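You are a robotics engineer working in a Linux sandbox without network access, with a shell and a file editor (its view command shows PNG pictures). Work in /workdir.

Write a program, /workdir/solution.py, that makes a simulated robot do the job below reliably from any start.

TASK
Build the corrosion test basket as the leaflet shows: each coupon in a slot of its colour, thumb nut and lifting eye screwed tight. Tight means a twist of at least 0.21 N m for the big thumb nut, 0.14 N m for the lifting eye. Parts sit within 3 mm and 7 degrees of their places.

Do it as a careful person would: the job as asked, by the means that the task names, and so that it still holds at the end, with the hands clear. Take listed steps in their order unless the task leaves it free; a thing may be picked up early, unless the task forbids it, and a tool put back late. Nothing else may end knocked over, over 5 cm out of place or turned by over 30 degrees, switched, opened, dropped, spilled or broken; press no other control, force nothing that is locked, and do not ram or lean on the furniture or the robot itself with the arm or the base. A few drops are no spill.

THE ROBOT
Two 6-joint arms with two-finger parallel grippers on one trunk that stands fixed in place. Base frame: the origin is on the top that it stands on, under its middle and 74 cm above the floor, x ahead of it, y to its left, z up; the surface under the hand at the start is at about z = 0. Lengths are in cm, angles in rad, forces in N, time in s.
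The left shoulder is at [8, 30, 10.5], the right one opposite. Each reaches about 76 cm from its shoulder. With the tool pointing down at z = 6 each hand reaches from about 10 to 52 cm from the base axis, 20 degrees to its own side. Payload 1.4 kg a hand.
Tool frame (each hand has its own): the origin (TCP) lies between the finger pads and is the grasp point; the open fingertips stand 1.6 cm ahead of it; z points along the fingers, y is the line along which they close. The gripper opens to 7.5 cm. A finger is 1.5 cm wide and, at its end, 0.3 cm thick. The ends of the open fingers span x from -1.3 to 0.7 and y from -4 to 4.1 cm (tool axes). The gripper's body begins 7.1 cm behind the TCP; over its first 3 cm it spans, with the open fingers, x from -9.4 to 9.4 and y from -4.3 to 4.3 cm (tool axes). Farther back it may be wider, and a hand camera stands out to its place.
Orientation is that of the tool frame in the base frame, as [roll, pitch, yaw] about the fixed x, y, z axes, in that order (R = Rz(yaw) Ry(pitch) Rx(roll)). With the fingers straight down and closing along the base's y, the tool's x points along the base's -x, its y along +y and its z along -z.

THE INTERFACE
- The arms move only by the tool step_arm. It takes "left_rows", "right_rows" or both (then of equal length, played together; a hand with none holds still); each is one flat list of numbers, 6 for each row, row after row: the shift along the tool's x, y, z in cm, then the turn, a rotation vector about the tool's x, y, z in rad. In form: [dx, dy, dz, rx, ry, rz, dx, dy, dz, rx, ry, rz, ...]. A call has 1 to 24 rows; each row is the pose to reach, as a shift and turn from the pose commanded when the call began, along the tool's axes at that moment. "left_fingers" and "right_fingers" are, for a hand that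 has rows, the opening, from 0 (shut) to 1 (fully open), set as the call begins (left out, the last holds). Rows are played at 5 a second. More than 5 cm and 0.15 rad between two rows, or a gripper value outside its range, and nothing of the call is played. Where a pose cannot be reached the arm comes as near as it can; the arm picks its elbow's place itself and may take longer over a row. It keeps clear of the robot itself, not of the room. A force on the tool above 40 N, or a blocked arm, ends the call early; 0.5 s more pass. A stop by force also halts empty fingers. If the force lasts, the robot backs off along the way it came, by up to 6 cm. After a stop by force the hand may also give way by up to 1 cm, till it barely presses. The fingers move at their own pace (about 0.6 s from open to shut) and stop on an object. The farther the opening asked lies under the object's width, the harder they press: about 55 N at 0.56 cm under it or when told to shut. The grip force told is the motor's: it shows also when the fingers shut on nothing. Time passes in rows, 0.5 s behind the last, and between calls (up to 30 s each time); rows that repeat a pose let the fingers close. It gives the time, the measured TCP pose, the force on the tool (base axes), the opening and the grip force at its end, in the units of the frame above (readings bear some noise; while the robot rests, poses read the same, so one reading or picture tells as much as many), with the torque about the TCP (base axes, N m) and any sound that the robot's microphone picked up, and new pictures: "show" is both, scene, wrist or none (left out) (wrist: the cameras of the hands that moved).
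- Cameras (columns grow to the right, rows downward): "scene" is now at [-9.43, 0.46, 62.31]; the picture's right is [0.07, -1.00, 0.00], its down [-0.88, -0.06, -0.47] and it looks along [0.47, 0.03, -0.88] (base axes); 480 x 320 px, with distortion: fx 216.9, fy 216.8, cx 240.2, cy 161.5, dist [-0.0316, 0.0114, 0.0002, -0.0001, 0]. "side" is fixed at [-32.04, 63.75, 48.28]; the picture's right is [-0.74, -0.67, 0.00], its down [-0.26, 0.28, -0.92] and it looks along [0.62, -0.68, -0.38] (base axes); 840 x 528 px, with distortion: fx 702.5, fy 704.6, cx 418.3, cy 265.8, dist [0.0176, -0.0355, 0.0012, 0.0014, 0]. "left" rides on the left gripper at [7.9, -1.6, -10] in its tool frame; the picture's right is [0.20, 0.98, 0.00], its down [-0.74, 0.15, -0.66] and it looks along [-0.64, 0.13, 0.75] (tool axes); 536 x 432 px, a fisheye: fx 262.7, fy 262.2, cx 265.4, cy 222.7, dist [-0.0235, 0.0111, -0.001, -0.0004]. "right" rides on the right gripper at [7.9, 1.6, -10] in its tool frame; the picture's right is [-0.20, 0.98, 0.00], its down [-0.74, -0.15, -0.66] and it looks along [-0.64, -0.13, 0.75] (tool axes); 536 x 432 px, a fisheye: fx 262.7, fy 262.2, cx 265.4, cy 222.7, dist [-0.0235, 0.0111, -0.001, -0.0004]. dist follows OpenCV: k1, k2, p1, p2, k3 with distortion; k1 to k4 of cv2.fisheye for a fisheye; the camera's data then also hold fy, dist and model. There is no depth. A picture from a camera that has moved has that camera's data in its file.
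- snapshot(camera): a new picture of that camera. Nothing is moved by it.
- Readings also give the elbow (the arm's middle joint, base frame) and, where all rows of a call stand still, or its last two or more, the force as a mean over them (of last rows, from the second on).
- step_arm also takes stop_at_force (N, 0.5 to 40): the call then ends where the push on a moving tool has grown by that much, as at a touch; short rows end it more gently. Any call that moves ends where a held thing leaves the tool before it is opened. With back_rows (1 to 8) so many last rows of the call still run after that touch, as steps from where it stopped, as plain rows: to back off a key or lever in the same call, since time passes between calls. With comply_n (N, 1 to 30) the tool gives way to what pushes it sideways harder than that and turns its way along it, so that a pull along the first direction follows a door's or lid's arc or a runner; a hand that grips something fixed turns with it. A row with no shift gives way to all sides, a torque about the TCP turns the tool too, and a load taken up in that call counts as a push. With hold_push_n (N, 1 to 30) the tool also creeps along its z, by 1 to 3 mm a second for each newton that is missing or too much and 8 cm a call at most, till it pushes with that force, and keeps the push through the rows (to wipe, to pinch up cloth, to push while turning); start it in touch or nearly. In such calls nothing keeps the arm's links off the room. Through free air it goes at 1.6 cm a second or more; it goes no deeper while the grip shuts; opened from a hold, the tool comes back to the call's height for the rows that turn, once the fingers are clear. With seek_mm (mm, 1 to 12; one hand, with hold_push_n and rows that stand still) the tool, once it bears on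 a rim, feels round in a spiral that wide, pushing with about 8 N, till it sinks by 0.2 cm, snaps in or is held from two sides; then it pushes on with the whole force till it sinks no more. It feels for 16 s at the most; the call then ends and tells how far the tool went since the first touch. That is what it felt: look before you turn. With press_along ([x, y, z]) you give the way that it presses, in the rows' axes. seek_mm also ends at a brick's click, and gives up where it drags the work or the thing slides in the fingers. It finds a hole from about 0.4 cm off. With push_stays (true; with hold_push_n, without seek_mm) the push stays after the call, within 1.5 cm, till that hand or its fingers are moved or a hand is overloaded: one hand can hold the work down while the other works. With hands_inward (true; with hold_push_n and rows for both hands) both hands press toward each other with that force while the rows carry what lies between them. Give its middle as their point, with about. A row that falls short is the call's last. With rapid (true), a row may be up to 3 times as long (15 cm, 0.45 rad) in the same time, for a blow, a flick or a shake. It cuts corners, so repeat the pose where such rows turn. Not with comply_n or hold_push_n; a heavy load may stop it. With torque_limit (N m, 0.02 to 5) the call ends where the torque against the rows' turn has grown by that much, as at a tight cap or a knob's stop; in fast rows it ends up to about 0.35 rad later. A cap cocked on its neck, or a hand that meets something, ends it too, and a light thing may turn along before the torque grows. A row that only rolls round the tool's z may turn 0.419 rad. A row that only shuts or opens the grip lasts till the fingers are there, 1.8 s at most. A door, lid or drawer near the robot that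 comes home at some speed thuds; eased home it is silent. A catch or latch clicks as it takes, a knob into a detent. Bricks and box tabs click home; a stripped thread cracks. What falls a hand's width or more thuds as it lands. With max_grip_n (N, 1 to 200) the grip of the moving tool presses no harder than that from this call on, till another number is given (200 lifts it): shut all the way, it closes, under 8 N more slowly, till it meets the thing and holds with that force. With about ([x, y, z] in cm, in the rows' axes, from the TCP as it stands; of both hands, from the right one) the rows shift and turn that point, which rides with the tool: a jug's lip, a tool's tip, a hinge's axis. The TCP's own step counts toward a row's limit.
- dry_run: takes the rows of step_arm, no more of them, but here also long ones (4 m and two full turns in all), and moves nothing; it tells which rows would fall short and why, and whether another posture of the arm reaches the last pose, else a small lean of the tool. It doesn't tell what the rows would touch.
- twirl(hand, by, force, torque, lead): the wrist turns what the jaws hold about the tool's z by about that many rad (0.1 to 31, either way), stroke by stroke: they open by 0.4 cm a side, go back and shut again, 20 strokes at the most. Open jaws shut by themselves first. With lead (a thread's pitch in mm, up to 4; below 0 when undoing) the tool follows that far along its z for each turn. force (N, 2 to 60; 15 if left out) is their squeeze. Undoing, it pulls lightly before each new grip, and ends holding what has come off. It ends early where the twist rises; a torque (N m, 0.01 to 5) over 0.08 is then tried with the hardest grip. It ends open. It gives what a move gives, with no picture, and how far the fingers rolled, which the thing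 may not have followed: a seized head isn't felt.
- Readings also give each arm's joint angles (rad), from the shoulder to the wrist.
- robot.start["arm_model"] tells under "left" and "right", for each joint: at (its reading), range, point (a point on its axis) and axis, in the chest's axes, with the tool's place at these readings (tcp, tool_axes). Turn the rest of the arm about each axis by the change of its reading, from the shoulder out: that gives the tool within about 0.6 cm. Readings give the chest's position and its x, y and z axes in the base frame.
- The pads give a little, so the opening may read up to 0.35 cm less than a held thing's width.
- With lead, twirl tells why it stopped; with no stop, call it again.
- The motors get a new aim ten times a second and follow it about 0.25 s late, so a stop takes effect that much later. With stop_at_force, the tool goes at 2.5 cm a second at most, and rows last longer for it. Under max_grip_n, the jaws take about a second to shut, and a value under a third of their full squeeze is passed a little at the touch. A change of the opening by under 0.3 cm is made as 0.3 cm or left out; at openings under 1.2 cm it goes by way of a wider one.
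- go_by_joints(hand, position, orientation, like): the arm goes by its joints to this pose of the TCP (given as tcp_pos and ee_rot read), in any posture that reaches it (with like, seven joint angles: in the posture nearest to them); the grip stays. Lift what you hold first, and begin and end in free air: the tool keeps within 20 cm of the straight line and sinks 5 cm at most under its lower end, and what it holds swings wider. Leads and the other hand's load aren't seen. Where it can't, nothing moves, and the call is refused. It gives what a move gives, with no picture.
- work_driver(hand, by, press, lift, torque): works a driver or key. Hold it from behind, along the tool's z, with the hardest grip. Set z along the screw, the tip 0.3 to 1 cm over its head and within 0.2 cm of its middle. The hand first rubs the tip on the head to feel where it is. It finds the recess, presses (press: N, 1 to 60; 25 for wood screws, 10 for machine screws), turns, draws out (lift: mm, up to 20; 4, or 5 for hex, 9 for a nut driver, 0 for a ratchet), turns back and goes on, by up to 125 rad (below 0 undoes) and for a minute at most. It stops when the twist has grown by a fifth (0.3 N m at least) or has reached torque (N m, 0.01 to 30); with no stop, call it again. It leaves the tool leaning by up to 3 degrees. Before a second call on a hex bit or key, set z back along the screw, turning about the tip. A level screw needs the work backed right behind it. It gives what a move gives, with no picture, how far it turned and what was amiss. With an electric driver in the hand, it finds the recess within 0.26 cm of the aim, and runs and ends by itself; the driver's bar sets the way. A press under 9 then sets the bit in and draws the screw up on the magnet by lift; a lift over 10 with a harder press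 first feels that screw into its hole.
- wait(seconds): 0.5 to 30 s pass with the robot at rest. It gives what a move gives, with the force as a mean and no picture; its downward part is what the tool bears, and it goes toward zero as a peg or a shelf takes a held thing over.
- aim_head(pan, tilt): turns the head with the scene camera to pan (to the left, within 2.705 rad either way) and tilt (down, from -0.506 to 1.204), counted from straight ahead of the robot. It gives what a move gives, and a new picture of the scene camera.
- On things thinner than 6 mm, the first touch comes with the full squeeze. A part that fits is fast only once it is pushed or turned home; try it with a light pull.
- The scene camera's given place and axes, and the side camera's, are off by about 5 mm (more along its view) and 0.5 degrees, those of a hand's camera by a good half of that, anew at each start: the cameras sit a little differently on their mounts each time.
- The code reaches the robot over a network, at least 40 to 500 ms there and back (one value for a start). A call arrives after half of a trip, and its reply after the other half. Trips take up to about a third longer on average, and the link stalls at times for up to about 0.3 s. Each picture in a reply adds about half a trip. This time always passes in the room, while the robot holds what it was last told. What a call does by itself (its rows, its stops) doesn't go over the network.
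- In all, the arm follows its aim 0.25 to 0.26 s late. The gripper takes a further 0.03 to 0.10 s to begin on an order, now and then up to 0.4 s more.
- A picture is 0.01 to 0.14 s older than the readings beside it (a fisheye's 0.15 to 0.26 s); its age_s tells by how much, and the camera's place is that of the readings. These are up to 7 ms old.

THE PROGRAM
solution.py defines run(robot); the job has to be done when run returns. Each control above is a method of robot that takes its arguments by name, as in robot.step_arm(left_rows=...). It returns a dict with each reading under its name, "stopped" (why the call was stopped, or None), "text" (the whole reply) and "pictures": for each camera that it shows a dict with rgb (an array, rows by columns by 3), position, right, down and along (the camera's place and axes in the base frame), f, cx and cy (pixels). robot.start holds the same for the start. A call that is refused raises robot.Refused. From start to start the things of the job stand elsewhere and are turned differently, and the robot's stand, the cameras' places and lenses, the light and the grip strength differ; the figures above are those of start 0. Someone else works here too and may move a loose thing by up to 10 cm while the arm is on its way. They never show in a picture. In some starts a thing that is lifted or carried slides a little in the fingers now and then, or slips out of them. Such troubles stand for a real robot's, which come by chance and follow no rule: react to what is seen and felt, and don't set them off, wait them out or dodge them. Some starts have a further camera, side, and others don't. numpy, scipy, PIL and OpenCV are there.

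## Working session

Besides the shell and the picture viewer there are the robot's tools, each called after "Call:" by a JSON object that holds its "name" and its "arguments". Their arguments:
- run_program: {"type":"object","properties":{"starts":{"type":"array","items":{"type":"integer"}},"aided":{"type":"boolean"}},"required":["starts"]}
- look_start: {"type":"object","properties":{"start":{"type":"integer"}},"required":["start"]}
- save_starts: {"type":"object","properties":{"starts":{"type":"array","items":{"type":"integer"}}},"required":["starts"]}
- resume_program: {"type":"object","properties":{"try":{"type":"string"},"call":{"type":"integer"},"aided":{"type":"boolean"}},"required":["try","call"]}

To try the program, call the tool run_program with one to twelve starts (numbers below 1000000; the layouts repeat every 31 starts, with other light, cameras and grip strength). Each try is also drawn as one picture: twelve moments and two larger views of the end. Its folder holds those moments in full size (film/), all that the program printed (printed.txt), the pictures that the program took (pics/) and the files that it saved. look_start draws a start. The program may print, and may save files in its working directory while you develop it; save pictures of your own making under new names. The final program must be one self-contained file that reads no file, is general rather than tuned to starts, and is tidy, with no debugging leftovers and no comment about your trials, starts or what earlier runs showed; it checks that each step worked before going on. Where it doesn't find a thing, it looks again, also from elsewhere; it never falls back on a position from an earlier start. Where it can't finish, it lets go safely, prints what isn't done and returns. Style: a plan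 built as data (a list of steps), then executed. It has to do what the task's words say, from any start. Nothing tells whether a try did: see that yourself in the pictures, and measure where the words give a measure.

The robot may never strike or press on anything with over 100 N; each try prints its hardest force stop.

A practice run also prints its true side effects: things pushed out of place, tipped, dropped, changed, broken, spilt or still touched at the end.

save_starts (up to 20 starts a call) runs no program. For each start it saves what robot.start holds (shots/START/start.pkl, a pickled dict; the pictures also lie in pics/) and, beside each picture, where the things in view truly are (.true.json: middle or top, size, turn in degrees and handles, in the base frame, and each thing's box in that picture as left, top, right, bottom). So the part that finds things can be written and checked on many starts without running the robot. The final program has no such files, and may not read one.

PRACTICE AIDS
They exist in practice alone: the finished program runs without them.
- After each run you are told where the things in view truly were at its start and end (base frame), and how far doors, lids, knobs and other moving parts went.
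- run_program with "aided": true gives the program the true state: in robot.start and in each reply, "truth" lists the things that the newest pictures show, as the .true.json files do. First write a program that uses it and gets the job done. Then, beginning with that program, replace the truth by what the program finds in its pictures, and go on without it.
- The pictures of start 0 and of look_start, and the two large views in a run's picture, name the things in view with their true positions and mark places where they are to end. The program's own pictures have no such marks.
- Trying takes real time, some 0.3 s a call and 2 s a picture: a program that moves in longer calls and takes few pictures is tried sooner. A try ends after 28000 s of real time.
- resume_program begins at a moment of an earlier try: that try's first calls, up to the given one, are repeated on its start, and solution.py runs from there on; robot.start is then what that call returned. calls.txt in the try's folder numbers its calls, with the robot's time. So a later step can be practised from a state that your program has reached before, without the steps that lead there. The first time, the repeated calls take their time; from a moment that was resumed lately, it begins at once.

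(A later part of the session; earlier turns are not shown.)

```bash
cd /workdir; cat src/g_bench.py; sed -n 228,345p src/h_plan.py
```

```text
# ---------------------------------------------------------------- what is on the bench

RACK_SEATS = {
    **{f"coupon {i + 1}": ("coupon", at(4.2 * i - 10.5, 3.0, 0.4, PI / 2)) for i in range(6)},
    **{f"guard rod {i + 1}": ("guard", at(2.1 + 4.2 * i, -3.2, 0.4)) for i in range(3)},
    "washer": ("washer", at(-10.5, -3.2, 2.8)),
}
BENCH_TOP = (*cylinder(200, -5, 0), 0)
MAST = [(*cylinder(5.4, 0, 5.5), 0), (*cylinder(4.4, 0, 12), 0), (*cylinder(3.2, 0, 60, -1.0), 0)]
# The bases of the mast and of the arms, as they show in pictures.
BASES = [(*cylinder(4.8, 0, 4.0), 0), (*cylinder(3.0, 0, 10, -0.8), 0)] + [
    row for x, y, _ in SHOULDERS.values()
    for row in ((*cylinder(5.0, 0, 15, x, y), 0), (x, y, 3.7, 10.1, 0, 0, 0.4, 0))]
# What stands on the bench besides the parts is low; farther ahead stand leaflets, which are taller and lean back.
CLUTTER_HEIGHT, LEAFLETS_FROM, LEAFLET_HEIGHT, LEAFLET_LEAN = 17.0, 42.0, 30.0, 0.4
PARKED = np.array([1.5, 0.0, 1.35, 1.3, 0, 0])
UPPER_ARMS = {side: (*cylinder(3.8, 0, 42, x, y + 2 * np.sign(y)), 0) for side, (x, y, _) in SHOULDERS.items()}
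# An arm balks where its hand comes within 1 or 2 cm of these blocks.
KEEP_OFF = [row for x, y, _ in SHOULDERS.values()
            for row in ((*cylinder(5.0, 0, 15, x, y), 0), (x, y, 0, 8, 2.7, 0, 4, 0))]
MARGINS = (3.0, 2.2, 1.2, 0.7, 0.3)


class Bench:
    """The arms, the things as last seen, and ways to move among them."""

    def __init__(self, robot):
        self.robot = robot
        self.calibration = Calibration()
        self.arms = {side: Arm(robot, side, self.calibration) for side in SHOULDERS}
        self.things = {}
        self.clutter = np.full(MAP.shape[:2], 99.0)
        self.random = np.random.default_rng(0)

    def add(self, name, T):
        """Notes a thing that rests on the bench, roughly in the pose T."""
        thing = self.things[name] = self.things.get(name) or Thing(name, name, T)
        thing.local, thing.bearer, thing.sighted = T, None, False
        thing.posture = inv(at(*thing.middle[:2], 0, yaw_of(T))) @ T
        if name in Calibration.LANDMARKS:
            self.calibration.put(name, T)
        if name == "rack" and "washer" not in self.things:
            self.things.update({part: Thing(part, kind, seat, thing) for part, (kind, seat) in RACK_SEATS.items()})
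        return thing

    def borne_by(self, bearer):
        return [thing for thing in self.things.values() if thing.bearer is bearer]

    def held(self):
        return next((thing for thing in self.things.values() if thing.held), None)

    def family(self, thing):
        return [thing] + [member for child in self.borne_by(thing) for member in self.family(child)]

    def load_of(self, arm):
        return [member for held in self.borne_by(arm) for member in self.family(held)]

    def obstacles(self, arm=None, but=()):
        """The blocks that are in the way, with the parked arm if they are asked for the other one."""
        standing = [thing for thing in self.things.values() if thing not in but and thing.root.bearer is None]
        parked = [(*cylinder(7.5, 0, 42, x, y), 0) for side, (x, y, _) in SHOULDERS.items() if arm and side != arm.side]
        fixed = [BENCH_TOP] + MAST + BASES + KEEP_OFF + parked
        return np.array(fixed + [row for thing in standing for row in thing.blocks()])

    def balls(self, arm, gap):
        """The hand and what it holds as balls in the tool's axes."""
        balls = [hand_balls(arm.side, gap)]
        for thing in self.load_of(arm):
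            own = thing.balls()
            balls.append(np.c_[apply(inv(arm.pose) @ thing.pose, own[:, :3]), own[:, 3]])
        return np.concatenate(balls)

    def room(self, poses, balls, blocks):
        """For each pose, how far each ball stays from the blocks and the clutter."""
        points = balls[:, :3] @ np.swapaxes(poses[:, :3, :3], 1, 2) + poses[:, None, :3, 3]
        low, high = points.min((0, 1)) - 5, points.max((0, 1)) + 5
        size = blocks[:, 2:5].sum(1)[:, None]
        near = ((blocks[:, :2] + size > low[:2]) & (blocks[:, :2] - size < high[:2])).all(1) & (blocks[:, 6] > low[2])
        x, y, z = np.moveaxis(points, -1, 0)
        footing = np.stack([np.clip(LEAFLETS_FROM, x - LEAFLET_LEAN * np.abs(z), x), y], -1)
        above = z - np.where(x > LEAFLETS_FROM, LEAFLET_HEIGHT, CLUTTER_HEIGHT)
        free = np.hypot(self.clutter[cells_of(footing)], np.maximum(above, 0))
        if near.any():
            free = np.minimum(free, distances(points.astype(np.float32), blocks[near].astype(np.float32)).min(2))
        return free - balls[:, 3]

    def leeway(self, poses, balls):
        """For each pose, less than 1 where the hand comes so near an arm's base that its arm may balk."""
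        points = balls[:, :3] @ np.swapaxes(poses[:, :3, :3], 1, 2) + poses[:, None, :3, 3]
        room = distances(points.astype(np.float32), np.array(KEEP_OFF, np.float32)).min(2) - balls[:, 3]
        return np.interp(room.min(1), (0, 2.2, 4), (0.1, 0.5, 1))

    def route(self, arm, goal, gap, margin):
        """Joint angles to pass on the way to the tool pose goal: straight there, or by way of places higher up.

        The way keeps the margin from everything, except near its ends. None if there is no such way."""
        balls, blocks = self.balls(arm, gap), self.obstacles(arm)
        first, last = arm.joints, arm.solve(goal)
        ends = arm.pose_at([first, last])
        room = self.room(ends, balls, blocks)

        def free(a, b):
            count = int(norm((b - a) * JOINT_LEVERS) / 1.0) + 2
            poses = arm.pose_at(np.linspace(a, b, count))
            away = np.linalg.norm(poses[:, None, :3, 3] - ends[:, :3, 3], axis=2)
            needed = np.minimum(margin, (np.minimum(room, 1.0).min(1) - 0.2 + 0.09 * margin * away).min(1))
            return all((self.room(poses[i::4], balls, blocks).min(1) >= needed[i::4]).all()
                       for i in range(min(4, count)))

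        def above(T, q, rise):
            for lean in (0, 10, 20, 30, 45, 60):
                raised = moved(T, rise * UP)
                raised[:3, :3] = pose(rotvec=polar(lean * DEG, q[0] - PI / 2))[:3, :3] @ T[:3, :3]
                if arm.slack(raised) > 0.05:
                    return [arm.joints_at(raised)]
            return []

        def anywhere(q):
            turn = q[0] + self.random.normal(0, 0.3)
            place = SHOULDERS[arm.side] + polar(self.random.uniform(18, 42), turn, self.random.uniform(4, 20))
            T = tool(place, turn + self.random.uniform(-1, 1), self.random.uniform(0.3, 0.9))
            return [arm.joints_at(T)] if arm.slack(T) > 0.05 else []

        if free(first, last):
            return [last]
        outs, ins = [first], [last]
        for rise in (2, 4, 7, 11, 16, 22) + (None,) * 60:
            for near, far, T in ((outs, ins, ends[0]), (ins, outs, ends[1])):
                for q in above(T, near[0], rise) if rise else anywhere(near[0]):
                    parent = next((way for way in near if free(way[-6:], q)), None)
                    if parent is None:
                        continue
                    near.append(np.r_[parent, q])
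                    for other in far:
                        if free(q, other[-6:]):
                            a, b = (near[-1], other) if near is outs else (other, near[-1])
                            return list(a.reshape(-1, 6)[1:]) + list(b.reshape(-1, 6)[::-1])
        return None

    def make_way_for(self, arm):
        for other in self.arms.values():
            if other is not arm:
                self.park(other)

    def go(self, arm, goal, opening=None):
        """Brings the tool to the pose goal, clear of everything, with the other arm out of the way."""
        self.make_way_for(arm)
        self.travel(arm, goal, opening)

    def travel(self, arm, goal, opening=None, widest=2.2):
        routes = (self.route(arm, goal, max(arm.gap, opening or 0), margin) for margin in MARGINS if margin <= widest)
        route, path, last = next(filter(None, routes), None), [], arm.joints
        if route is None:
            arm.shunned.append(arm.reading_for(arm.solve(goal)))
            raise Trouble(f"the {arm.side} arm finds no free way")
        for q in route:
            count = int(norm((q - last) * JOINT_LEVERS) / (3.0 if arm.load > 8 else 5.5)) + 2
            path += list(last + np.outer(0.5 - 0.5 * np.cos(np.arange(1, count + 1) * PI / count), q - last))
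            last = q
        arm.parked = False
        arm.follow(np.array(path), opening=opening)

    def approach(self, arm, goal):
        """A short move, in a straight line if nothing is in the way."""
        self.make_way_for(arm)
        start = arm.pose
        poses = np.array([between(start, goal, share) for share in np.linspace(0, 1, 12)])
        if arm.slack(poses).min() > 0 and self.room(poses, self.balls(arm, arm.gap), self.obstacles(arm)).min() > 0.1:
            if norm(goal[:3, 3] - start[:3, 3]) > 1.5:
                arm.straight(goal)
        else:
            self.travel(arm, goal, widest=1.2)

    def withdraw(self, arm, T, rise):
        """Takes the open fingers off what they held at the tool pose T: upward, or backward if that is freer."""
        balls, blocks, options = self.balls(arm, arm.gap), self.obstacles(arm), []
        for way in (UP, UP - T[:3, 2], -T[:3, 2], -T[:3, 2] * [1, 1, 0] + 0.01 * UP):
            poses = np.array([moved(T, way / norm(way) * far) for far in np.linspace(0.3, rise, 8)])
            poses = poses[np.cumprod(arm.slack(poses) > 0) > 0]
            if len(poses):
                room = self.room(poses, balls, blocks).min(1)
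                merit = min(room.min(), 0.25) * 10 + min(room[-1], 1.0) + len(poses) / 8 - 0.05 * len(options)
                options.append((merit, poses[-1]))
        if options:
            arm.straight(max(options, key=lambda option: option[0])[1], T, pace=0.8)

    def park(self, arm):
        if not arm.parked:
            self.travel(arm, arm.pose_at(PARKED * [1 if arm.side == "left" else -1, 1, 1, 1, 1, 1]), widest=3.0)
            arm.parked = True


        whole = bench.family(thing if thing.slotted else thing.root)
        others = [other for other in bench.things.values() if other not in whole]
        solids = [solid for other in others for solid in other.solids(other.pose)]
        marks = (apply(thing.pose, thing.balls()[:, :3]) if thing.lying or thing.slotted else target[None]) + 0.5 * UP
        back = {"rack": 17, "foot": 15, "carrier": 11, "keeper": 11}.get(thing.kind, 8) + 4 * (not thing.sighted)
        choices = np.array([(yaw * DEG, lean * DEG, aside)
                            for yaw in range(-90, 91, 15) for lean in range(0, 61, 10) for aside in (0, 0.5, -0.5)])
        for arm in arms:
            tools = np.array([tool(target, heading(arm.side, target) + yaw, lean) @ at(0, aside * (back + 10), -back)
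                              for yaw, lean, aside in choices])
            slack = arm.slack(tools)
            room = bench.room(tools, bench.balls(arm, Arm.OPEN), bench.obstacles(arm)).min(1)
            merit = (np.minimum(slack / 0.3, 1) + np.minimum(room / 5, 1) - np.abs(choices - [0, 0.35, 0]) @ [0.2, 1, 2]
                     - 0.02 * norm(target - SHOULDERS[arm.side]) - 0.6 * arm.parked)
            for i in np.flatnonzero((slack > 0.08) & (room > 2.3)):
                eye = (tools[i] @ arm.mount)[:3, 3]
                unseen = np.mean([hidden(eye, marks, solids, margin) for margin in (0.2, 1.0)])
                options.append((merit[i] - 4 * max(unseen, thing.deceives(eye)), arm, tools[i]))
        chosen = []
        for _, arm, T in sorted(options, key=lambda option: -option[0]):
            if all(norm((T @ arm.mount - S @ other.mount)[:3, 3]) > 9 for other, S in chosen):
                chosen.append((arm, T))
        return chosen

    def aiming_poses(self, arm, thing, entry):
        """Tool poses near the part's entry from which the camera sees past what the hand holds, the best first.

        The end of a slender part should show against the bare bench."""
        bench, options = self.bench, []
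        asides = (7.5, 10.5, 13.5) if thing.shape[0][4] > 3 else (0.5, 2.5, 4.0, 5.5)
        standing = [solid for other in bench.things.values() if not other.held for solid in other.solids(other.pose)]
        shifts = [polar(aside, yaw, rise) for aside in asides for yaw in YAWS[::2] for rise in (1.6, 3.0)]
        tools = np.array([moved(entry, shift) @ inv(thing.local) for shift in shifts])
        room = bench.room(tools, bench.balls(arm, arm.gap), bench.obstacles(arm)).min(1)
        marks = [polar(5.6, yaw, 2.0) for yaw in YAWS[::2]] + [z * UP for z in (6, 9, 12, 14.5)]
        marks = np.r_[apply(bench.things["foot"].pose, marks), [entry[:3, 3]] * 4]
        for T, shift, slack, free in zip(tools, shifts, arm.slack(tools), room):
            if slack > 0.03 and free > 0.3:
                camera = T @ arm.mount
                solids = [solid_at(T, solid) for solid in hand_solids(arm.gap)] + thing.solids(T @ thing.local)
                ahead = apply(inv(camera), marks)
                clear = ~hidden(camera[:3, 3], marks, solids, 0.2) & (np.hypot(*ahead.T[:2]) < 1.1 * ahead[:, 2])
                merit = 5 * min(clear.mean(), 0.75) + min(slack / 0.2, 1) + min(free, 1) - 0.13 * norm(shift)
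                if thing.kind in ("coupon", "guard"):
                    ends = apply(T @ thing.local, np.outer([-1.5, -0.7, 0, 1, 2.5], UP))
                    merit -= hidden(camera[:3, 3], ends, standing, 0.4).mean()
                    merit -= hidden(camera[:3, 3], 3 * ends[:3] - 2 * camera[:3, 3], standing, 0.4).mean()
                options.append((merit, T))
        chosen = []
        for _, T in sorted(options, key=lambda option: -option[0]):
            if all(norm((T - other)[:3, 3]) > 3 for other in chosen):
                chosen.append(T)
        return chosen

    def rehearse(self, steps, station, limit):
        """The cost of the steps with the foot at this station; gives up at the limit."""
        things, cost = self.bench.things, 1.5 * max(17 - station[0, 3], 0)
        before = [(thing, thing.local, thing.bearer) for thing in things.values()]
        things["foot"].local = station
        for step in steps:
            if cost >= limit:
                break
            thing = things[step.part]
            goal = Goal(things[step.on].pose @ step.seat, things[step.on], step.depth + 0.8)
            if step.action == "screw":
                merit = self.stroke(thing, goal.pose).merit
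            else:
                merit = self.direct(thing, [goal]).merit
                by_detour = 0.45 * max(merits.max() for merits in goal.merits.values())
                if merit < by_detour and thing.bearer is None:
                    liftable = max(self.picks(arm, thing, handle, thing.grounded).max() for arm, handle in goal.merits)
                    merit = max(merit, min(0.45 * liftable, by_detour))
            thing.local, thing.bearer = step.seat, things[step.on]
            cost += penalty(merit)
        for thing, local, bearer in before:
            thing.local, thing.bearer = local, bearer
        return cost

    def clearing(self, steps):
        """A part that lies where the foot would stand best, and a grip that moves it aside; None if there is none."""
        things = self.bench.things
        gap = lambda step: norm(things[step.part].middle[:2] - BEST_STATION) - things[step.part].shape[0][4]
        for step in sorted((step for step in steps if step.action == "fit"), key=gap):
            thing = things[step.part]
            if thing.bearer is None and gap(step) < 9:
                goal = Goal(at(*BEST_STATION) @ step.seat, things[step.on], step.depth + 0.8)
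                grip = self.detour(thing, [goal], 11 + thing.shape[0][4])
                if grip.merit > 0.85:
                    return thing, grip
        return None

    def station(self, steps):
        """Where to build: a grip that moves the foot there (None where it stands well as it is), and the cost."""
        foot = self.bench.things["foot"]
        spots, room = self.free_places(6.0, [foot])
        left, right = (np.linalg.norm(spots - shoulder[:2], axis=1) for shoulder in SHOULDERS.values())
        awkward = (np.maximum(left - 35, 0) + np.maximum(right - 32, 0) + np.maximum(26 - np.minimum(left, right), 0)
                   + np.maximum(18 - spots[:, 0], 0) + np.maximum(3 - room, 0))
        best, least, tried = None, self.rehearse(steps, foot.pose, np.inf) - 1.0, []
        moving = lambda grip: 0.3 * penalty(grip.merit)
        for spot in spots[np.argsort(awkward)]:
            if len(tried) >= (5 if least < 5.5 else 12 if least < 9 else 30):
                break
            if all(norm(spot - other) > 3.5 for other in tried):
                tried.append(spot)
                for yaws in YAWS.reshape(6, 4).T:
                    goals = [Goal(at(*spot, 0, yaw_of(foot.pose) + yaw), None, 5.5) for yaw in yaws]
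                    grips = [grip for grip in (self.direct(foot, [goal]) for goal in goals) if grip.merit]
                    if grips:
                        grip = min(grips, key=lambda one: moving(one) + self.rehearse(steps[:1], one.goal, np.inf))
                        cost = moving(grip) + self.rehearse(steps, grip.goal, least - moving(grip))
                        if cost < least:
                            best, least = grip, cost
        return best, least
```

Call:
{"name": "run_program", "arguments": {"starts": [210,211,212,213,214,215,216,217,218,219,220,221]}}

```text
start 210: the program ran to its end; ended at 1153 s after 595 calls; force stops 0; side effects: none; picture: runs/045_start210/film.png
truly, at the start (base frame, cm): basket foot middle [17.5, 10.8, 7.4], turned -80.0 degrees; slotted carrier middle [24.8, 30.1, 1.8], turned 121.0 degrees; keeper disc middle [40.4, 20.5, 1.2], turned -89.0 degrees; copper coupon middle [14.2, -11.6, 3.9], turned -64.0 degrees; brass coupon middle [29.2, -4.1, 3.9], turned -64.0 degrees; steel coupon middle [21.7, -7.9, 3.9], turned -64.0 degrees; copper coupon middle [25.4, -6.0, 3.9], turned -64.0 degrees; brass coupon middle [17.9, -9.7, 3.9], turned -64.0 degrees; steel coupon middle [33.0, -2.3, 3.9], turned -64.0 degrees; guard rod middle [28.2, -11.5, 4.5], turned -64.0 degrees; guard rod middle [32.0, -9.7, 4.5], turned -64.0 degrees; guard rod middle [35.7, -7.8, 4.5], turned -64.0 degrees; spacer sleeve middle [54.4, -14.0, 2.0], turned 140.0 degrees; thick washer middle [16.9, -17.2, 3.1], turned -64.0 degrees; big thumb nut middle [28.5, 5.6, 0.7], turned 169.0 degrees; lifting eye middle [44.8, 36.5, 0.8], turned 68.0 degrees
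truly, at the end (base frame, cm): basket foot middle [18.4, 6.4, 7.4], turned -97.0 degrees; slotted carrier middle [18.4, 6.4, 3.4], turned -96.0 degrees; keeper disc middle [18.4, 6.4, 10.4], turned -96.0 degrees; copper coupon middle [18.1, 2.9, 5.5], turned -96.0 degrees; brass coupon middle [15.5, 8.6, 5.5], turned -36.0 degrees; steel coupon middle [21.8, 7.8, 5.5], turned 24.0 degrees; copper coupon middle [18.8, 10.0, 5.5], turned -96.0 degrees; brass coupon middle [21.3, 4.4, 5.5], turned 145.0 degrees; steel coupon middle [15.2, 4.8, 5.5], turned -156.0 degrees; guard rod middle [23.0, 6.0, 6.1], turned 174.0 degrees; guard rod middle [16.5, 10.6, 6.1], turned -126.0 degrees; guard rod middle [15.7, 2.7, 6.1], turned 174.0 degrees; spacer sleeve middle [18.5, 6.5, 7.2], turned 176.0 degrees; thick washer middle [18.5, 6.4, 11.8], turned -140.0 degrees; big thumb nut middle [18.4, 6.4, 12.7], turned 123.0 degrees; lifting eye middle [18.4, 6.4, 16.0], turned -5.0 degrees
The basket is built, with the thumb nut and the lifting eye tight.

start 211: the program ran to its end; ended at 1270 s after 635 calls; force stops 0; side effects: none; picture: runs/045_start211/film.png
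truly, at the start (base frame, cm): basket foot middle [17.1, 11.0, 7.4], turned 84.0 degrees; slotted carrier middle [21.7, 29.2, 1.8], turned 111.0 degrees; keeper disc middle [38.8, 30.3, 1.2], turned 10.0 degrees; copper coupon middle [26.0, -2.1, 3.9], turned -96.0 degrees; brass coupon middle [42.7, -3.7, 3.9], turned -96.0 degrees; steel coupon middle [34.4, -2.9, 3.9], turned -96.0 degrees; copper coupon middle [38.5, -3.3, 3.9], turned -96.0 degrees; brass coupon middle [30.2, -2.5, 3.9], turned -96.0 degrees; steel coupon middle [46.9, -4.2, 3.9], turned -96.0 degrees; guard rod middle [37.9, -9.5, 4.5], turned -96.0 degrees; guard rod middle [42.1, -9.9, 4.5], turned -96.0 degrees; guard rod middle [46.3, -10.3, 4.5], turned -96.0 degrees; spacer sleeve middle [18.3, -14.5, 2.0], turned 155.0 degrees; thick washer middle [25.4, -8.2, 3.1], turned -96.0 degrees; big thumb nut middle [30.1, 15.7, 0.7], turned -17.0 degrees; lifting eye middle [34.8, 5.9, 0.8], turned -62.0 degrees
truly, at the end (base frame, cm): basket foot middle [15.6, 0.1, 7.4], turned 159.0 degrees; slotted carrier middle [15.6, 0.1, 3.4], turned 159.0 degrees; keeper disc middle [15.6, 0.0, 10.4], turned -81.0 degrees; copper coupon middle [12.2, 1.3, 5.5], turned -21.0 degrees; brass coupon middle [18.5, 2.2, 5.5], turned -141.0 degrees; steel coupon middle [16.2, -3.5, 5.5], turned -81.0 degrees; copper coupon middle [18.9, -1.2, 5.5], turned 159.0 degrees; brass coupon middle [12.7, -2.2, 5.5], turned -141.0 degrees; steel coupon middle [15.0, 3.6, 5.5], turned -81.0 degrees; guard rod middle [14.0, -4.2, 6.1], turned -156.0 degrees; guard rod middle [20.1, 0.8, 6.1], turned -35.0 degrees; guard rod middle [12.7, 3.6, 6.1], turned -66.0 degrees; spacer sleeve middle [15.6, 0.1, 7.2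], turned 117.0 degrees; thick washer middle [15.6, 0.0, 11.8], turned -109.0 degrees; big thumb nut middle [15.6, 0.1, 12.7], turned -14.0 degrees; lifting eye middle [15.6, 0.1, 16.0], turned -20.0 degrees
The basket is built, with the thumb nut and the lifting eye tight.

start 212: the program ran to its end; ended at 1203 s after 585 calls; force stops 0; side effects: none; picture: runs/045_start212/film.png
truly, at the start (base frame, cm): basket foot middle [22.5, 20.1, 7.4], turned -96.0 degrees; slotted carrier middle [27.7, 41.0, 1.8], turned 17.0 degrees; keeper disc middle [39.0, 25.3, 1.2], turned -110.0 degrees; copper coupon middle [24.3, 2.5, 3.9], turned -90.0 degrees; brass coupon middle [41.1, 2.5, 3.9], turned -90.0 degrees; steel coupon middle [32.7, 2.5, 3.9], turned -90.0 degrees; copper coupon middle [36.9, 2.5, 3.9], turned -90.0 degrees; brass coupon middle [28.5, 2.5, 3.9], turned -90.0 degrees; steel coupon middle [45.3, 2.5, 3.9], turned -90.0 degrees; guard rod middle [36.9, -3.7, 4.5], turned -90.0 degrees; guard rod middle [41.1, -3.7, 4.5], turned -90.0 degrees; guard rod middle [45.3, -3.7, 4.5], turned -90.0 degrees; spacer sleeve middle [45.1, 9.2, 2.0], turned -73.0 degrees; thick washer middle [24.3, -3.7, 3.1], turned -90.0 degrees; big thumb nut middle [53.0, -6.1, 0.7], turned -137.0 degrees; lifting eye middle [22.8, -11.3, 0.8], turned 74.0 degrees
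truly, at the end (base frame, cm): basket foot middle [23.8, 12.4, 7.4], turned -85.0 degrees; slotted carrier middle [23.9, 12.5, 3.4], turned -85.0 degrees; keeper disc middle [23.9, 12.4, 10.4], turned -85.0 degrees; copper coupon middle [24.2, 8.9, 5.5], turned -85.0 degrees; brass coupon middle [20.6, 13.9, 5.5], turned -25.0 degrees; steel coupon middle [26.8, 14.5, 5.5], turned 35.0 degrees; copper coupon middle [23.5, 16.1, 5.5], turned -84.0 degrees; brass coupon middle [27.1, 11.0, 5.5], turned -24.0 degrees; steel coupon middle [20.9, 10.4, 5.5], turned -145.0 degrees; guard rod middle [28.4, 12.8, 6.1], turned -99.0 degrees; guard rod middle [21.2, 16.2, 6.1], turned -70.0 degrees; guard rod middle [21.9, 8.3, 6.1], turned -130.0 degrees; spacer sleeve middle [23.9, 12.4, 7.2], turned 20.0 degrees; thick washer middle [23.9, 12.4, 11.8], turned -175.0 degrees; big thumb nut middle [23.8, 12.4, 12.7], turned 129.0 degrees; lifting eye middle [23.8, 12.4, 16.0], turned 140.0 degrees
The basket is built, with the thumb nut and the lifting eye tight.

start 213: the program ran to its end; ended at 1213 s after 583 calls; force stops 0; side effects: none; picture: runs/045_start213/film.png
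truly, at the start (base frame, cm): basket foot middle [23.0, 14.0, 7.4], turned 170.0 degrees; slotted carrier middle [22.0, 30.1, 1.8], turned -155.0 degrees; keeper disc middle [41.4, 31.0, 1.2], turned -35.0 degrees; copper coupon middle [14.1, -3.7, 3.9], turned -101.0 degrees; brass coupon middle [30.6, -6.9, 3.9], turned -101.0 degrees; steel coupon middle [22.3, -5.3, 3.9], turned -101.0 degrees; copper coupon middle [26.4, -6.1, 3.9], turned -101.0 degrees; brass coupon middle [18.2, -4.5, 3.9], turned -101.0 degrees; steel coupon middle [34.7, -7.7, 3.9], turned -101.0 degrees; guard rod middle [25.3, -12.2, 4.5], turned -101.0 degrees; guard rod middle [29.4, -13.0, 4.5], turned -101.0 degrees; guard rod middle [33.5, -13.8, 4.5], turned -101.0 degrees; spacer sleeve middle [38.7, 12.2, 2.0], turned 2.0 degrees; thick washer middle [12.9, -9.8, 3.1], turned -101.0 degrees; big thumb nut middle [39.8, 6.9, 0.7], turned 80.0 degrees; lifting eye middle [39.8, 18.2, 0.8], turned 38.0 degrees
truly, at the end (base frame, cm): basket foot middle [23.0, 4.7, 7.4], turned -122.0 degrees; slotted carrier middle [23.0, 4.7, 3.4], turned -122.0 degrees; keeper disc middle [23.0, 4.7, 10.4], turned -122.0 degrees; copper coupon middle [21.2, 1.6, 5.5], turned -122.0 degrees; brass coupon middle [21.5, 7.9, 5.5], turned -62.0 degrees; steel coupon middle [26.5, 4.4, 5.5], turned 178.0 degrees; copper coupon middle [25.1, 7.7, 5.5], turned -122.0 degrees; brass coupon middle [24.6, 1.4, 5.5], turned -62.0 degrees; steel coupon middle [19.4, 4.8, 5.5], turned -1.0 degrees; guard rod middle [26.9, 2.3, 6.1], turned 149.0 degrees; guard rod middle [23.1, 9.3, 6.1], turned -167.0 degrees; guard rod middle [18.9, 2.5, 6.1], turned -77.0 degrees; spacer sleeve middle [23.0,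 4.7, 7.2], turned -31.0 degrees; thick washer middle [23.0, 4.8, 11.8], turned 148.0 degrees; big thumb nut middle [23.0, 4.7, 12.7], turned 36.0 degrees; lifting eye middle [23.0, 4.7, 16.0], turned -1.0 degrees
The basket is built, with the thumb nut and the lifting eye tight.

start 214: the program ran to its end; ended at 1142 s after 626 calls; force stops 0; side effects: none; picture: runs/045_start214/film.png
truly, at the start (base frame, cm): basket foot middle [27.8, 6.6, 7.4], turned -163.0 degrees; slotted carrier middle [23.6, 29.8, 1.8], turned 104.0 degrees; keeper disc middle [43.4, 22.7, 1.2], turned 172.0 degrees; copper coupon middle [24.4, -10.9, 3.9], turned -86.0 degrees; brass coupon middle [41.2, -9.7, 3.9], turned -86.0 degrees; steel coupon middle [32.8, -10.3, 3.9], turned -86.0 degrees; copper coupon middle [37.0, -10.0, 3.9], turned -86.0 degrees; brass coupon middle [28.6, -10.6, 3.9], turned -86.0 degrees; steel coupon middle [45.4, -9.4, 3.9], turned -86.0 degrees; guard rod middle [37.5, -16.2, 4.5], turned -86.0 degrees; guard rod middle [41.6, -15.9, 4.5], turned -86.0 degrees; guard rod middle [45.8, -15.5, 4.5], turned -86.0 degrees; spacer sleeve middle [47.6, 4.5, 2.0], turned -77.0 degrees; thick washer middle [24.9, -17.1, 3.1], turned -86.0 degrees; big thumb nut middle [28.3, 18.1, 0.7], turned 104.0 degrees; lifting eye middle [11.3, 0.2, 0.8], turned 44.0 degrees
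truly, at the end (base frame, cm): basket foot middle [18.3, 7.4, 7.4], turned -119.0 degrees; slotted carrier middle [18.4, 7.4, 3.4], turned -119.0 degrees; keeper disc middle [18.3, 7.4, 10.4], turned 121.0 degrees; copper coupon middle [16.5, 4.3, 5.5], turned -119.0 degrees; brass coupon middle [16.4, 10.4, 5.5], turned -59.0 degrees; steel coupon middle [21.9, 7.5, 5.5], turned -179.0 degrees; copper coupon middle [20.1, 10.6, 5.5], turned -119.0 degrees; brass coupon middle [20.3, 4.3, 5.5], turned -59.0 degrees; steel coupon middle [14.7, 7.1, 5.5], turned -179.0 degrees; guard rod middle [22.4, 5.2, 6.1], turned -59.0 degrees; guard rod middle [18.3, 12.0, 6.1], turned -89.0 degrees; guard rod middle [14.4, 5.0, 6.1], turned 61.0 degrees; spacer sleeve middle [18.4, 7.4, 7.2], turned -119.0 degrees; thick washer middle [18.3, 7.3, 11.8], turned -165.0 degrees; big thumb nut middle [18.3, 7.4, 12.7], turned 5.0 degrees; lifting eye middle [18.3, 7.4, 16.0], turned 153.0 degrees
The basket is built, with the thumb nut and the lifting eye tight.

start 215: the program ran to its end; ended at 1160 s after 531 calls; force stops 0; side effects: none; picture: runs/045_start215/film.png
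truly, at the start (base frame, cm): basket foot middle [36.6, 10.3, 7.4], turned -120.0 degrees; slotted carrier middle [14.9, 13.4, 1.8], turned -128.0 degrees; keeper disc middle [34.9, 28.2, 1.2], turned 132.0 degrees; copper coupon middle [23.1, -13.7, 3.9], turned -74.0 degrees; brass coupon middle [39.2, -9.0, 3.9], turned -74.0 degrees; steel coupon middle [31.1, -11.4, 3.9], turned -74.0 degrees; copper coupon middle [35.2, -10.2, 3.9], turned -74.0 degrees; brass coupon middle [27.1, -12.5, 3.9], turned -74.0 degrees; steel coupon middle [43.3, -7.9, 3.9], turned -74.0 degrees; guard rod middle [36.9, -16.2, 4.5], turned -74.0 degrees; guard rod middle [40.9, -15.0, 4.5], turned -74.0 degrees; guard rod middle [45.0, -13.9, 4.5], turned -74.0 degrees; spacer sleeve middle [49.2, 3.6, 2.0], turned 158.0 degrees; thick washer middle [24.8, -19.6, 3.1], turned -74.0 degrees; big thumb nut middle [54.1, -15.4, 0.7], turned -30.0 degrees; lifting eye middle [6.5, -6.7, 0.8], turned -168.0 degrees
truly, at the end (base frame, cm): basket foot middle [28.7, 10.3, 7.4], turned -105.0 degrees; slotted carrier middle [28.8, 10.3, 3.4], turned -105.0 degrees; keeper disc middle [28.8, 10.4, 10.4], turned 15.0 degrees; copper coupon middle [27.7, 6.9, 5.5], turned -105.0 degrees; brass coupon middle [26.2, 12.9, 5.5], turned 135.0 degrees; steel coupon middle [32.3, 11.2, 5.5], turned 15.0 degrees; copper coupon middle [29.8, 13.8, 5.5], turned -105.0 degrees; brass coupon middle [31.3, 7.8, 5.5], turned -45.0 degrees; steel coupon middle [25.3, 9.3, 5.5], turned 15.0 degrees; guard rod middle [33.2, 9.1, 6.1], turned -45.0 degrees; guard rod middle [27.6, 14.7, 6.1], turned -150.0 degrees; guard rod middle [25.5, 7.0, 6.1], turned -120.0 degrees; spacer sleeve middle [28.7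, 10.4, 7.2], turned -157.0 degrees; thick washer middle [24.9, -19.6, 3.1], turned -74.0 degrees; big thumb nut middle [54.1, -15.4, 0.7], turned -30.0 degrees; lifting eye middle [6.5, -6.7, 0.8], turned -168.0 degrees
Stopped: the left arm cannot reach a pose. Not done: fit washer, fit nut, screw nut, fit eye, screw eye.

start 216: the program ran to its end; ended at 1262 s after 607 calls; force stops 0; side effects: none; picture: runs/045_start216/film.png
truly, at the start (base frame, cm): basket foot middle [37.6, 9.8, 7.4], turned 114.0 degrees; slotted carrier middle [16.7, 10.8, 1.8], turned -127.0 degrees; keeper disc middle [39.5, 37.3, 1.2], turned 180.0 degrees; copper coupon middle [24.3, -7.5, 3.9], turned -90.0 degrees; brass coupon middle [41.1, -7.5, 3.9], turned -90.0 degrees; steel coupon middle [32.7, -7.5, 3.9], turned -90.0 degrees; copper coupon middle [36.9, -7.5, 3.9], turned -90.0 degrees; brass coupon middle [28.5, -7.5, 3.9], turned -90.0 degrees; steel coupon middle [45.3, -7.5, 3.9], turned -90.0 degrees; guard rod middle [36.9, -13.7, 4.5], turned -90.0 degrees; guard rod middle [41.1, -13.7, 4.5], turned -90.0 degrees; guard rod middle [45.3, -13.7, 4.5], turned -90.0 degrees; spacer sleeve middle [53.2, -12.8, 2.0], turned 25.0 degrees; thick washer middle [24.3, -13.7, 3.1], turned -90.0 degrees; big thumb nut middle [35.6, -22.1, 0.7], turned -179.0 degrees; lifting eye middle [41.0, -1.4, 0.8], turned -77.0 degrees
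truly, at the end (base frame, cm): basket foot middle [29.6, 15.4, 7.4], turned -172.0 degrees; slotted carrier middle [29.7, 15.5, 3.4], turned -172.0 degrees; keeper disc middle [29.6, 15.5, 10.4], turned 69.0 degrees; copper coupon middle [26.1, 14.9, 5.5], turned 9.0 degrees; brass coupon middle [31.0, 18.8, 5.5], turned -112.0 degrees; steel coupon middle [31.8, 12.5, 5.5], turned -52.0 degrees; copper coupon middle [33.2, 16.0, 5.5], turned 8.0 degrees; brass coupon middle [28.4, 12.1, 5.5], turned -112.0 degrees; steel coupon middle [27.3, 18.2, 5.5], turned -52.0 degrees; guard rod middle [30.4, 10.9, 6.1], turned 98.0 degrees; guard rod middle [33.3, 18.3, 6.1], turned -171.0 degrees; guard rod middle [25.4, 17.1, 6.1], turned -111.0 degrees; spacer sleeve middle [29.7, 15.5, 7.2], turned 18.0 degrees; thick washer middle [29.6, 15.5, 11.8], turned -171.0 degrees; big thumb nut middle [29.6, 15.4, 12.7], turned 121.0 degrees; lifting eye middle [29.6, 15.4, 16.0], turned 19.0 degrees
The basket is built, with the thumb nut and the lifting eye tight.

start 217: the program ran to its end; ended at 1201 s after 594 calls; force stops 0; side effects: none; picture: runs/045_start217/film.png
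truly, at the start (base frame, cm): basket foot middle [16.5, 8.7, 7.4], turned 83.0 degrees; slotted carrier middle [27.5, 26.7, 1.8], turned 87.0 degrees; keeper disc middle [41.9, 24.7, 1.2], turned -100.0 degrees; copper coupon middle [23.0, -13.3, 3.9], turned -89.0 degrees; brass coupon middle [39.8, -12.9, 3.9], turned -89.0 degrees; steel coupon middle [31.4, -13.1, 3.9], turned -89.0 degrees; copper coupon middle [35.6, -13.0, 3.9], turned -89.0 degrees; brass coupon middle [27.2, -13.2, 3.9], turned -89.0 degrees; steel coupon middle [44.0, -12.8, 3.9], turned -89.0 degrees; guard rod middle [35.8, -19.2, 4.5], turned -89.0 degrees; guard rod middle [40.0, -19.1, 4.5], turned -89.0 degrees; guard rod middle [44.2, -19.0, 4.5], turned -89.0 degrees; spacer sleeve middle [23.6, -25.2, 2.0], turned 103.0 degrees; thick washer middle [23.2, -19.5, 3.1], turned -89.0 degrees; big thumb nut middle [39.6, -28.3, 0.7], turned 125.0 degrees; lifting eye middle [28.5, 1.8, 0.8], turned -168.0 degrees
truly, at the end (base frame, cm): basket foot middle [18.8, 4.4, 7.4], turned -158.0 degrees; slotted carrier middle [18.9, 4.4, 3.4], turned -158.0 degrees; keeper disc middle [18.9, 4.4, 10.4], turned -158.0 degrees; copper coupon middle [15.5, 3.2, 5.5], turned -158.0 degrees; brass coupon middle [19.4, 8.0, 5.5], turned -98.0 degrees; steel coupon middle [21.8, 2.2, 5.5], turned 142.0 degrees; copper coupon middle [22.2, 5.7, 5.5], turned -158.0 degrees; brass coupon middle [18.2, 0.8, 5.5], turned -98.0 degrees; steel coupon middle [16.1, 6.6, 5.5], turned -38.0 degrees; guard rod middle [20.6, 0.1, 6.1], turned 112.0 degrees; guard rod middle [21.7, 8.0, 6.1], turned -143.0 degrees; guard rod middle [14.3, 5.1, 6.1], turned -9.0 degrees; spacer sleeve middle [18.8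, 4.5, 7.2], turned 111.0 degrees; thick washer middle [18.8, 4.4, 11.8], turned -173.0 degrees; big thumb nut middle [18.8, 4.4, 12.7], turned 33.0 degrees; lifting eye middle [18.8, 4.4, 16.0], turned -5.0 degrees
The basket is built, with the thumb nut and the lifting eye tight.

start 218: the program ran to its end; ended at 1223 s after 616 calls; force stops 0; side effects: none; picture: runs/045_start218/film.png
truly, at the start (base frame, cm): basket foot middle [21.1, 18.2, 7.4], turned -76.0 degrees; slotted carrier middle [41.5, 16.2, 1.8], turned -55.0 degrees; keeper disc middle [47.9, 35.9, 1.2], turned 127.0 degrees; copper coupon middle [25.0, -3.8, 3.9], turned -101.0 degrees; brass coupon middle [41.5, -6.9, 3.9], turned -101.0 degrees; steel coupon middle [33.2, -5.3, 3.9], turned -101.0 degrees; copper coupon middle [37.3, -6.1, 3.9], turned -101.0 degrees; brass coupon middle [29.1, -4.6, 3.9], turned -101.0 degrees; steel coupon middle [45.6, -7.7, 3.9], turned -101.0 degrees; guard rod middle [36.2, -12.2, 4.5], turned -101.0 degrees; guard rod middle [40.3, -13.0, 4.5], turned -101.0 degrees; guard rod middle [44.4, -13.8, 4.5], turned -101.0 degrees; spacer sleeve middle [37.0, -21.5, 2.0], turned -148.0 degrees; thick washer middle [23.8, -9.9, 3.1], turned -101.0 degrees; big thumb nut middle [38.9, -29.8, 0.7], turned -137.0 degrees; lifting eye middle [9.9, -0.6, 0.8], turned 122.0 degrees
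truly, at the end (base frame, cm): basket foot middle [25.8, 7.2, 7.4], turned -63.0 degrees; slotted carrier middle [25.8, 7.2, 3.4], turned -62.0 degrees; keeper disc middle [25.8, 7.2, 10.4], turned 57.0 degrees; copper coupon middle [27.5, 4.0, 5.5], turned -62.0 degrees; brass coupon middle [22.2, 7.2, 5.5], turned -2.0 degrees; steel coupon middle [27.7, 10.2, 5.5], turned -122.0 degrees; copper coupon middle [24.2, 10.4, 5.5], turned -62.0 degrees; brass coupon middle [29.4, 7.1, 5.5], turned -2.0 degrees; steel coupon middle [23.7, 4.3, 5.5], turned -122.0 degrees; guard rod middle [29.9, 9.3, 6.1], turned -152.0 degrees; guard rod middle [21.9, 9.7, 6.1], turned -63.0 degrees; guard rod middle [25.6, 2.6, 6.1], turned 58.0 degrees; spacer sleeve middle [25.8, 7.3, 7.2], turned 135.0 degrees; thick washer middle [25.8, 7.3, 11.8], turned -152.0 degrees; big thumb nut middle [25.8, 7.2, 12.7], turned 165.0 degrees; lifting eye middle [25.8, 7.2, 16.0], turned 136.0 degrees
The basket is built, with the thumb nut and the lifting eye tight.

start 219: the program ran to its end; ended at 1346 s after 689 calls; force stops 0; side effects: none; picture: runs/045_start219/film.png
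truly, at the start (base frame, cm): basket foot middle [43.4, 4.0, 7.4], turned 70.0 degrees; slotted carrier middle [25.3, 33.2, 1.8], turned -2.0 degrees; keeper disc middle [38.5, 33.0, 1.2], turned -179.0 degrees; copper coupon middle [20.2, -9.8, 3.9], turned -85.0 degrees; brass coupon middle [37.0, -8.5, 3.9], turned -85.0 degrees; steel coupon middle [28.6, -9.1, 3.9], turned -85.0 degrees; copper coupon middle [32.8, -8.8, 3.9], turned -85.0 degrees; brass coupon middle [24.4, -9.5, 3.9], turned -85.0 degrees; steel coupon middle [41.2, -8.1, 3.9], turned -85.0 degrees; guard rod middle [33.3, -15.0, 4.5], turned -85.0 degrees; guard rod middle [37.5, -14.6, 4.5], turned -85.0 degrees; guard rod middle [41.6, -14.3, 4.5], turned -85.0 degrees; spacer sleeve middle [33.1, 12.0, 2.0], turned -122.0 degrees; thick washer middle [20.7, -16.0, 3.1], turned -85.0 degrees; big thumb nut middle [17.0, 17.6, 0.7], turned -173.0 degrees; lifting eye middle [26.4, 19.0, 0.8], turned -17.0 degrees
truly, at the end (base frame, cm): basket foot middle [17.1, 1.5, 7.4], turned 128.0 degrees; slotted carrier middle [17.2, 1.5, 3.4], turned 129.0 degrees; keeper disc middle [17.1, 1.5, 10.4], turned 129.0 degrees; copper coupon middle [14.9, 4.2, 5.5], turned -51.0 degrees; brass coupon middle [20.7, 2.0, 5.5], turned -171.0 degrees; steel coupon middle [15.9, -1.9, 5.5], turned -111.0 degrees; copper coupon middle [19.4, -1.3, 5.5], turned 129.0 degrees; brass coupon middle [13.7, 0.9, 5.5], turned -171.0 degrees; steel coupon middle [18.3, 4.8, 5.5], turned -111.0 degrees; guard rod middle [13.6, -1.4, 6.1], turned 159.0 degrees; guard rod middle [21.4, -0.1, 6.1], turned 84.0 degrees; guard rod middle [16.5, 6.0, 6.1], turned 38.0 degrees; spacer sleeve middle [17.1, 1.5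, 7.2], turned -159.0 degrees; thick washer middle [17.1, 1.5, 11.8], turned 172.0 degrees; big thumb nut middle [17.1, 1.5, 12.7], turned 55.0 degrees; lifting eye middle [17.1, 1.5, 16.0], turned 52.0 degrees
The basket is built, with the thumb nut and the lifting eye tight.

start 220: the program ran to its end; ended at 1175 s after 606 calls; force stops 0; side effects: none; picture: runs/045_start220/film.png
truly, at the start (base frame, cm): basket foot middle [25.1, -2.0, 7.4], turned 87.0 degrees; slotted carrier middle [20.8, 18.8, 1.8], turned -108.0 degrees; keeper disc middle [40.1, 25.0, 1.2], turned 38.0 degrees; copper coupon middle [19.9, -16.9, 3.9], turned -86.0 degrees; brass coupon middle [36.7, -15.8, 3.9], turned -86.0 degrees; steel coupon middle [28.3, -16.3, 3.9], turned -86.0 degrees; copper coupon middle [32.5, -16.0, 3.9], turned -86.0 degrees; brass coupon middle [24.1, -16.6, 3.9], turned -86.0 degrees; steel coupon middle [40.8, -15.5, 3.9], turned -86.0 degrees; guard rod middle [32.9, -22.2, 4.5], turned -86.0 degrees; guard rod middle [37.1, -22.0, 4.5], turned -86.0 degrees; guard rod middle [41.2, -21.7, 4.5], turned -86.0 degrees; spacer sleeve middle [48.1, 4.7, 2.0], turned -55.0 degrees; thick washer middle [20.3, -23.1, 3.1], turned -86.0 degrees; big thumb nut middle [44.6, -5.8, 0.7], turned -91.0 degrees; lifting eye middle [35.5, -34.6, 0.8], turned -84.0 degrees
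truly, at the end (base frame, cm): basket foot middle [25.1, -2.0, 7.4], turned 87.0 degrees; slotted carrier middle [25.1, -2.0, 3.4], turned 88.0 degrees; keeper disc middle [25.1, -2.0, 10.4], turned -32.0 degrees; copper coupon middle [25.2, 1.6, 5.5], turned -92.0 degrees; brass coupon middle [28.1, -3.9, 5.5], turned 148.0 degrees; steel coupon middle [22.0, -3.8, 5.5], turned -152.0 degrees; copper coupon middle [25.0, -5.6, 5.5], turned -92.0 degrees; brass coupon middle [21.9, -0.2, 5.5], turned -32.0 degrees; steel coupon middle [28.3, -0.3, 5.5], turned -152.0 degrees; guard rod middle [20.5, -1.8, 6.1], turned -2.0 degrees; guard rod middle [27.2, -6.0, 6.1], turned -2.0 degrees; guard rod middle [27.5, 1.9, 6.1], turned -2.0 degrees; spacer sleeve middle [25.1, -2.0, 7.2], turned -104.0 degrees; thick washer middle [25.1, -2.0, 11.8], turned -2.0 degrees; big thumb nut middle [25.1, -2.0, 12.7], turned -117.0 degrees; lifting eye middle [25.1, -2.0, 16.0], turned -18.0 degrees
The basket is built, with the thumb nut and the lifting eye tight.

start 221: the program ran to its end; ended at 1062 s after 569 calls; force stops 0; side effects: none; picture: runs/045_start221/film.png
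truly, at the start (base frame, cm): basket foot middle [22.8, -2.5, 7.4], turned 101.0 degrees; slotted carrier middle [10.5, 14.7, 1.8], turned -101.0 degrees; keeper disc middle [35.5, 18.8, 1.2], turned -167.0 degrees; copper coupon middle [26.1, -18.5, 3.9], turned -93.0 degrees; brass coupon middle [42.9, -19.4, 3.9], turned -93.0 degrees; steel coupon middle [34.5, -19.0, 3.9], turned -93.0 degrees; copper coupon middle [38.7, -19.2, 3.9], turned -93.0 degrees; brass coupon middle [30.3, -18.7, 3.9], turned -93.0 degrees; steel coupon middle [47.1, -19.6, 3.9], turned -93.0 degrees; guard rod middle [38.3, -25.4, 4.5], turned -93.0 degrees; guard rod middle [42.5, -25.6, 4.5], turned -93.0 degrees; guard rod middle [46.7, -25.8, 4.5], turned -93.0 degrees; spacer sleeve middle [49.0, -31.1, 2.0], turned -115.0 degrees; thick washer middle [25.7, -24.7, 3.1], turned -93.0 degrees; big thumb nut middle [17.2, -24.9, 0.7], turned -39.0 degrees; lifting eye middle [43.1, -6.8, 0.8], turned 171.0 degrees
truly, at the end (base frame, cm): basket foot middle [22.8, -2.6, 7.4], turned 100.0 degrees; slotted carrier middle [22.8, -2.6, 3.4], turned 101.0 degrees; keeper disc middle [22.7, -2.6, 10.4], turned -139.0 degrees; copper coupon middle [22.0, 0.9, 5.5], turned -79.0 degrees; brass coupon middle [26.2, -3.7, 5.5], turned 161.0 degrees; steel coupon middle [20.1, -4.9, 5.5], turned -139.0 degrees; copper coupon middle [23.5, -6.2, 5.5], turned -79.0 degrees; brass coupon middle [19.4, -1.4, 5.5], turned -19.0 degrees; steel coupon middle [25.5, -0.4, 5.5], turned 41.0 degrees; guard rod middle [18.3, -3.5, 6.1], turned 11.0 degrees; guard rod middle [25.8, -6.1, 6.1], turned 101.0 degrees; guard rod middle [24.2, 1.8, 6.1], turned 12.0 degrees; spacer sleeve middle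 [22.7, -2.5, 7.2], turned -59.0 degrees; thick washer middle [22.7, -2.5, 11.8], turned 11.0 degrees; big thumb nut middle [22.8, -2.6, 12.7], turned 139.0 degrees; lifting eye middle [22.8, -2.6, 16.0], turned -13.0 degrees
The basket is built, with the thumb nut and the lifting eye tight.
```

```bash
cd /workdir; ls runs/045_start215; tail -70 runs/045_start215/calls.txt | cut -c1-220; ls runs/045_start215/pics | tail -12
```

```text
calls.txt
film
film.png
pics
printed.txt
solution.py
462 1023.9 s step_arm
463 1025.6 s step_arm
464 1025.9 s snapshot
465 1027.8 s step_arm
466 1030.2 s step_arm
467 1032.6 s step_arm
468 1035.1 s step_arm
469 1036.7 s step_arm
470 1037.9 s step_arm
471 1039.3 s step_arm
472 1040.9 s step_arm
473 1041.3 s snapshot
474 1043.1 s step_arm
475 1043.3 s snapshot
476 1045.1 s step_arm
477 1047.5 s step_arm
478 1049.4 s step_arm
479 1051.8 s step_arm
480 1054.0 s step_arm
481 1055.6 s step_arm
482 1056.0 s snapshot
483 1057.9 s step_arm
484 1060.3 s step_arm
485 1062.8 s step_arm
486 1064.3 s step_arm
487 1065.5 s step_arm
488 1066.9 s step_arm
489 1068.6 s step_arm
490 1068.9 s snapshot
491 1070.8 s step_arm
492 1071.0 s snapshot
493 1072.8 s step_arm
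494 1074.6 s step_arm
495 1077.1 s step_arm
496 1079.3 s step_arm
497 1081.1 s step_arm
498 1081.4 s snapshot
499 1083.7 s step_arm
500 1085.1 s step_arm
501 1087.5 s step_arm
502 1089.9 s step_arm
503 1092.3 s step_arm
504 1093.9 s step_arm
505 1095.1 s step_arm
506 1096.5 s step_arm
507 1098.3 s step_arm
508 1098.6 s snapshot
509 1104.5 s step_arm
510 1108.7 s step_arm
511 1114.3 s step_arm
512 1118.9 s step_arm
513 1119.2 s snapshot
514 1121.0 s step_arm
515 1123.3 s step_arm
516 1125.8 s step_arm
517 1127.6 s step_arm
518 1130.2 s step_arm
519 1132.4 s step_arm
520 1134.1 s step_arm
521 1134.4 s snapshot
522 1136.3 s step_arm
523 1138.7 s step_arm
524 1141.1 s step_arm
525 1143.3 s step_arm
526 1145.1 s step_arm
527 1146.3 s step_arm
528 1147.8 s step_arm
529 1149.6 s step_arm
530 1155.2 s step_arm
531 1160.2 s step_arm
532_scene.json
532_scene.png
534_right.json
534_right.png
540_right.json
540_right.png
550_scene.json
550_scene.png
555_left.json
555_left.png
563_left.json
563_left.png
```

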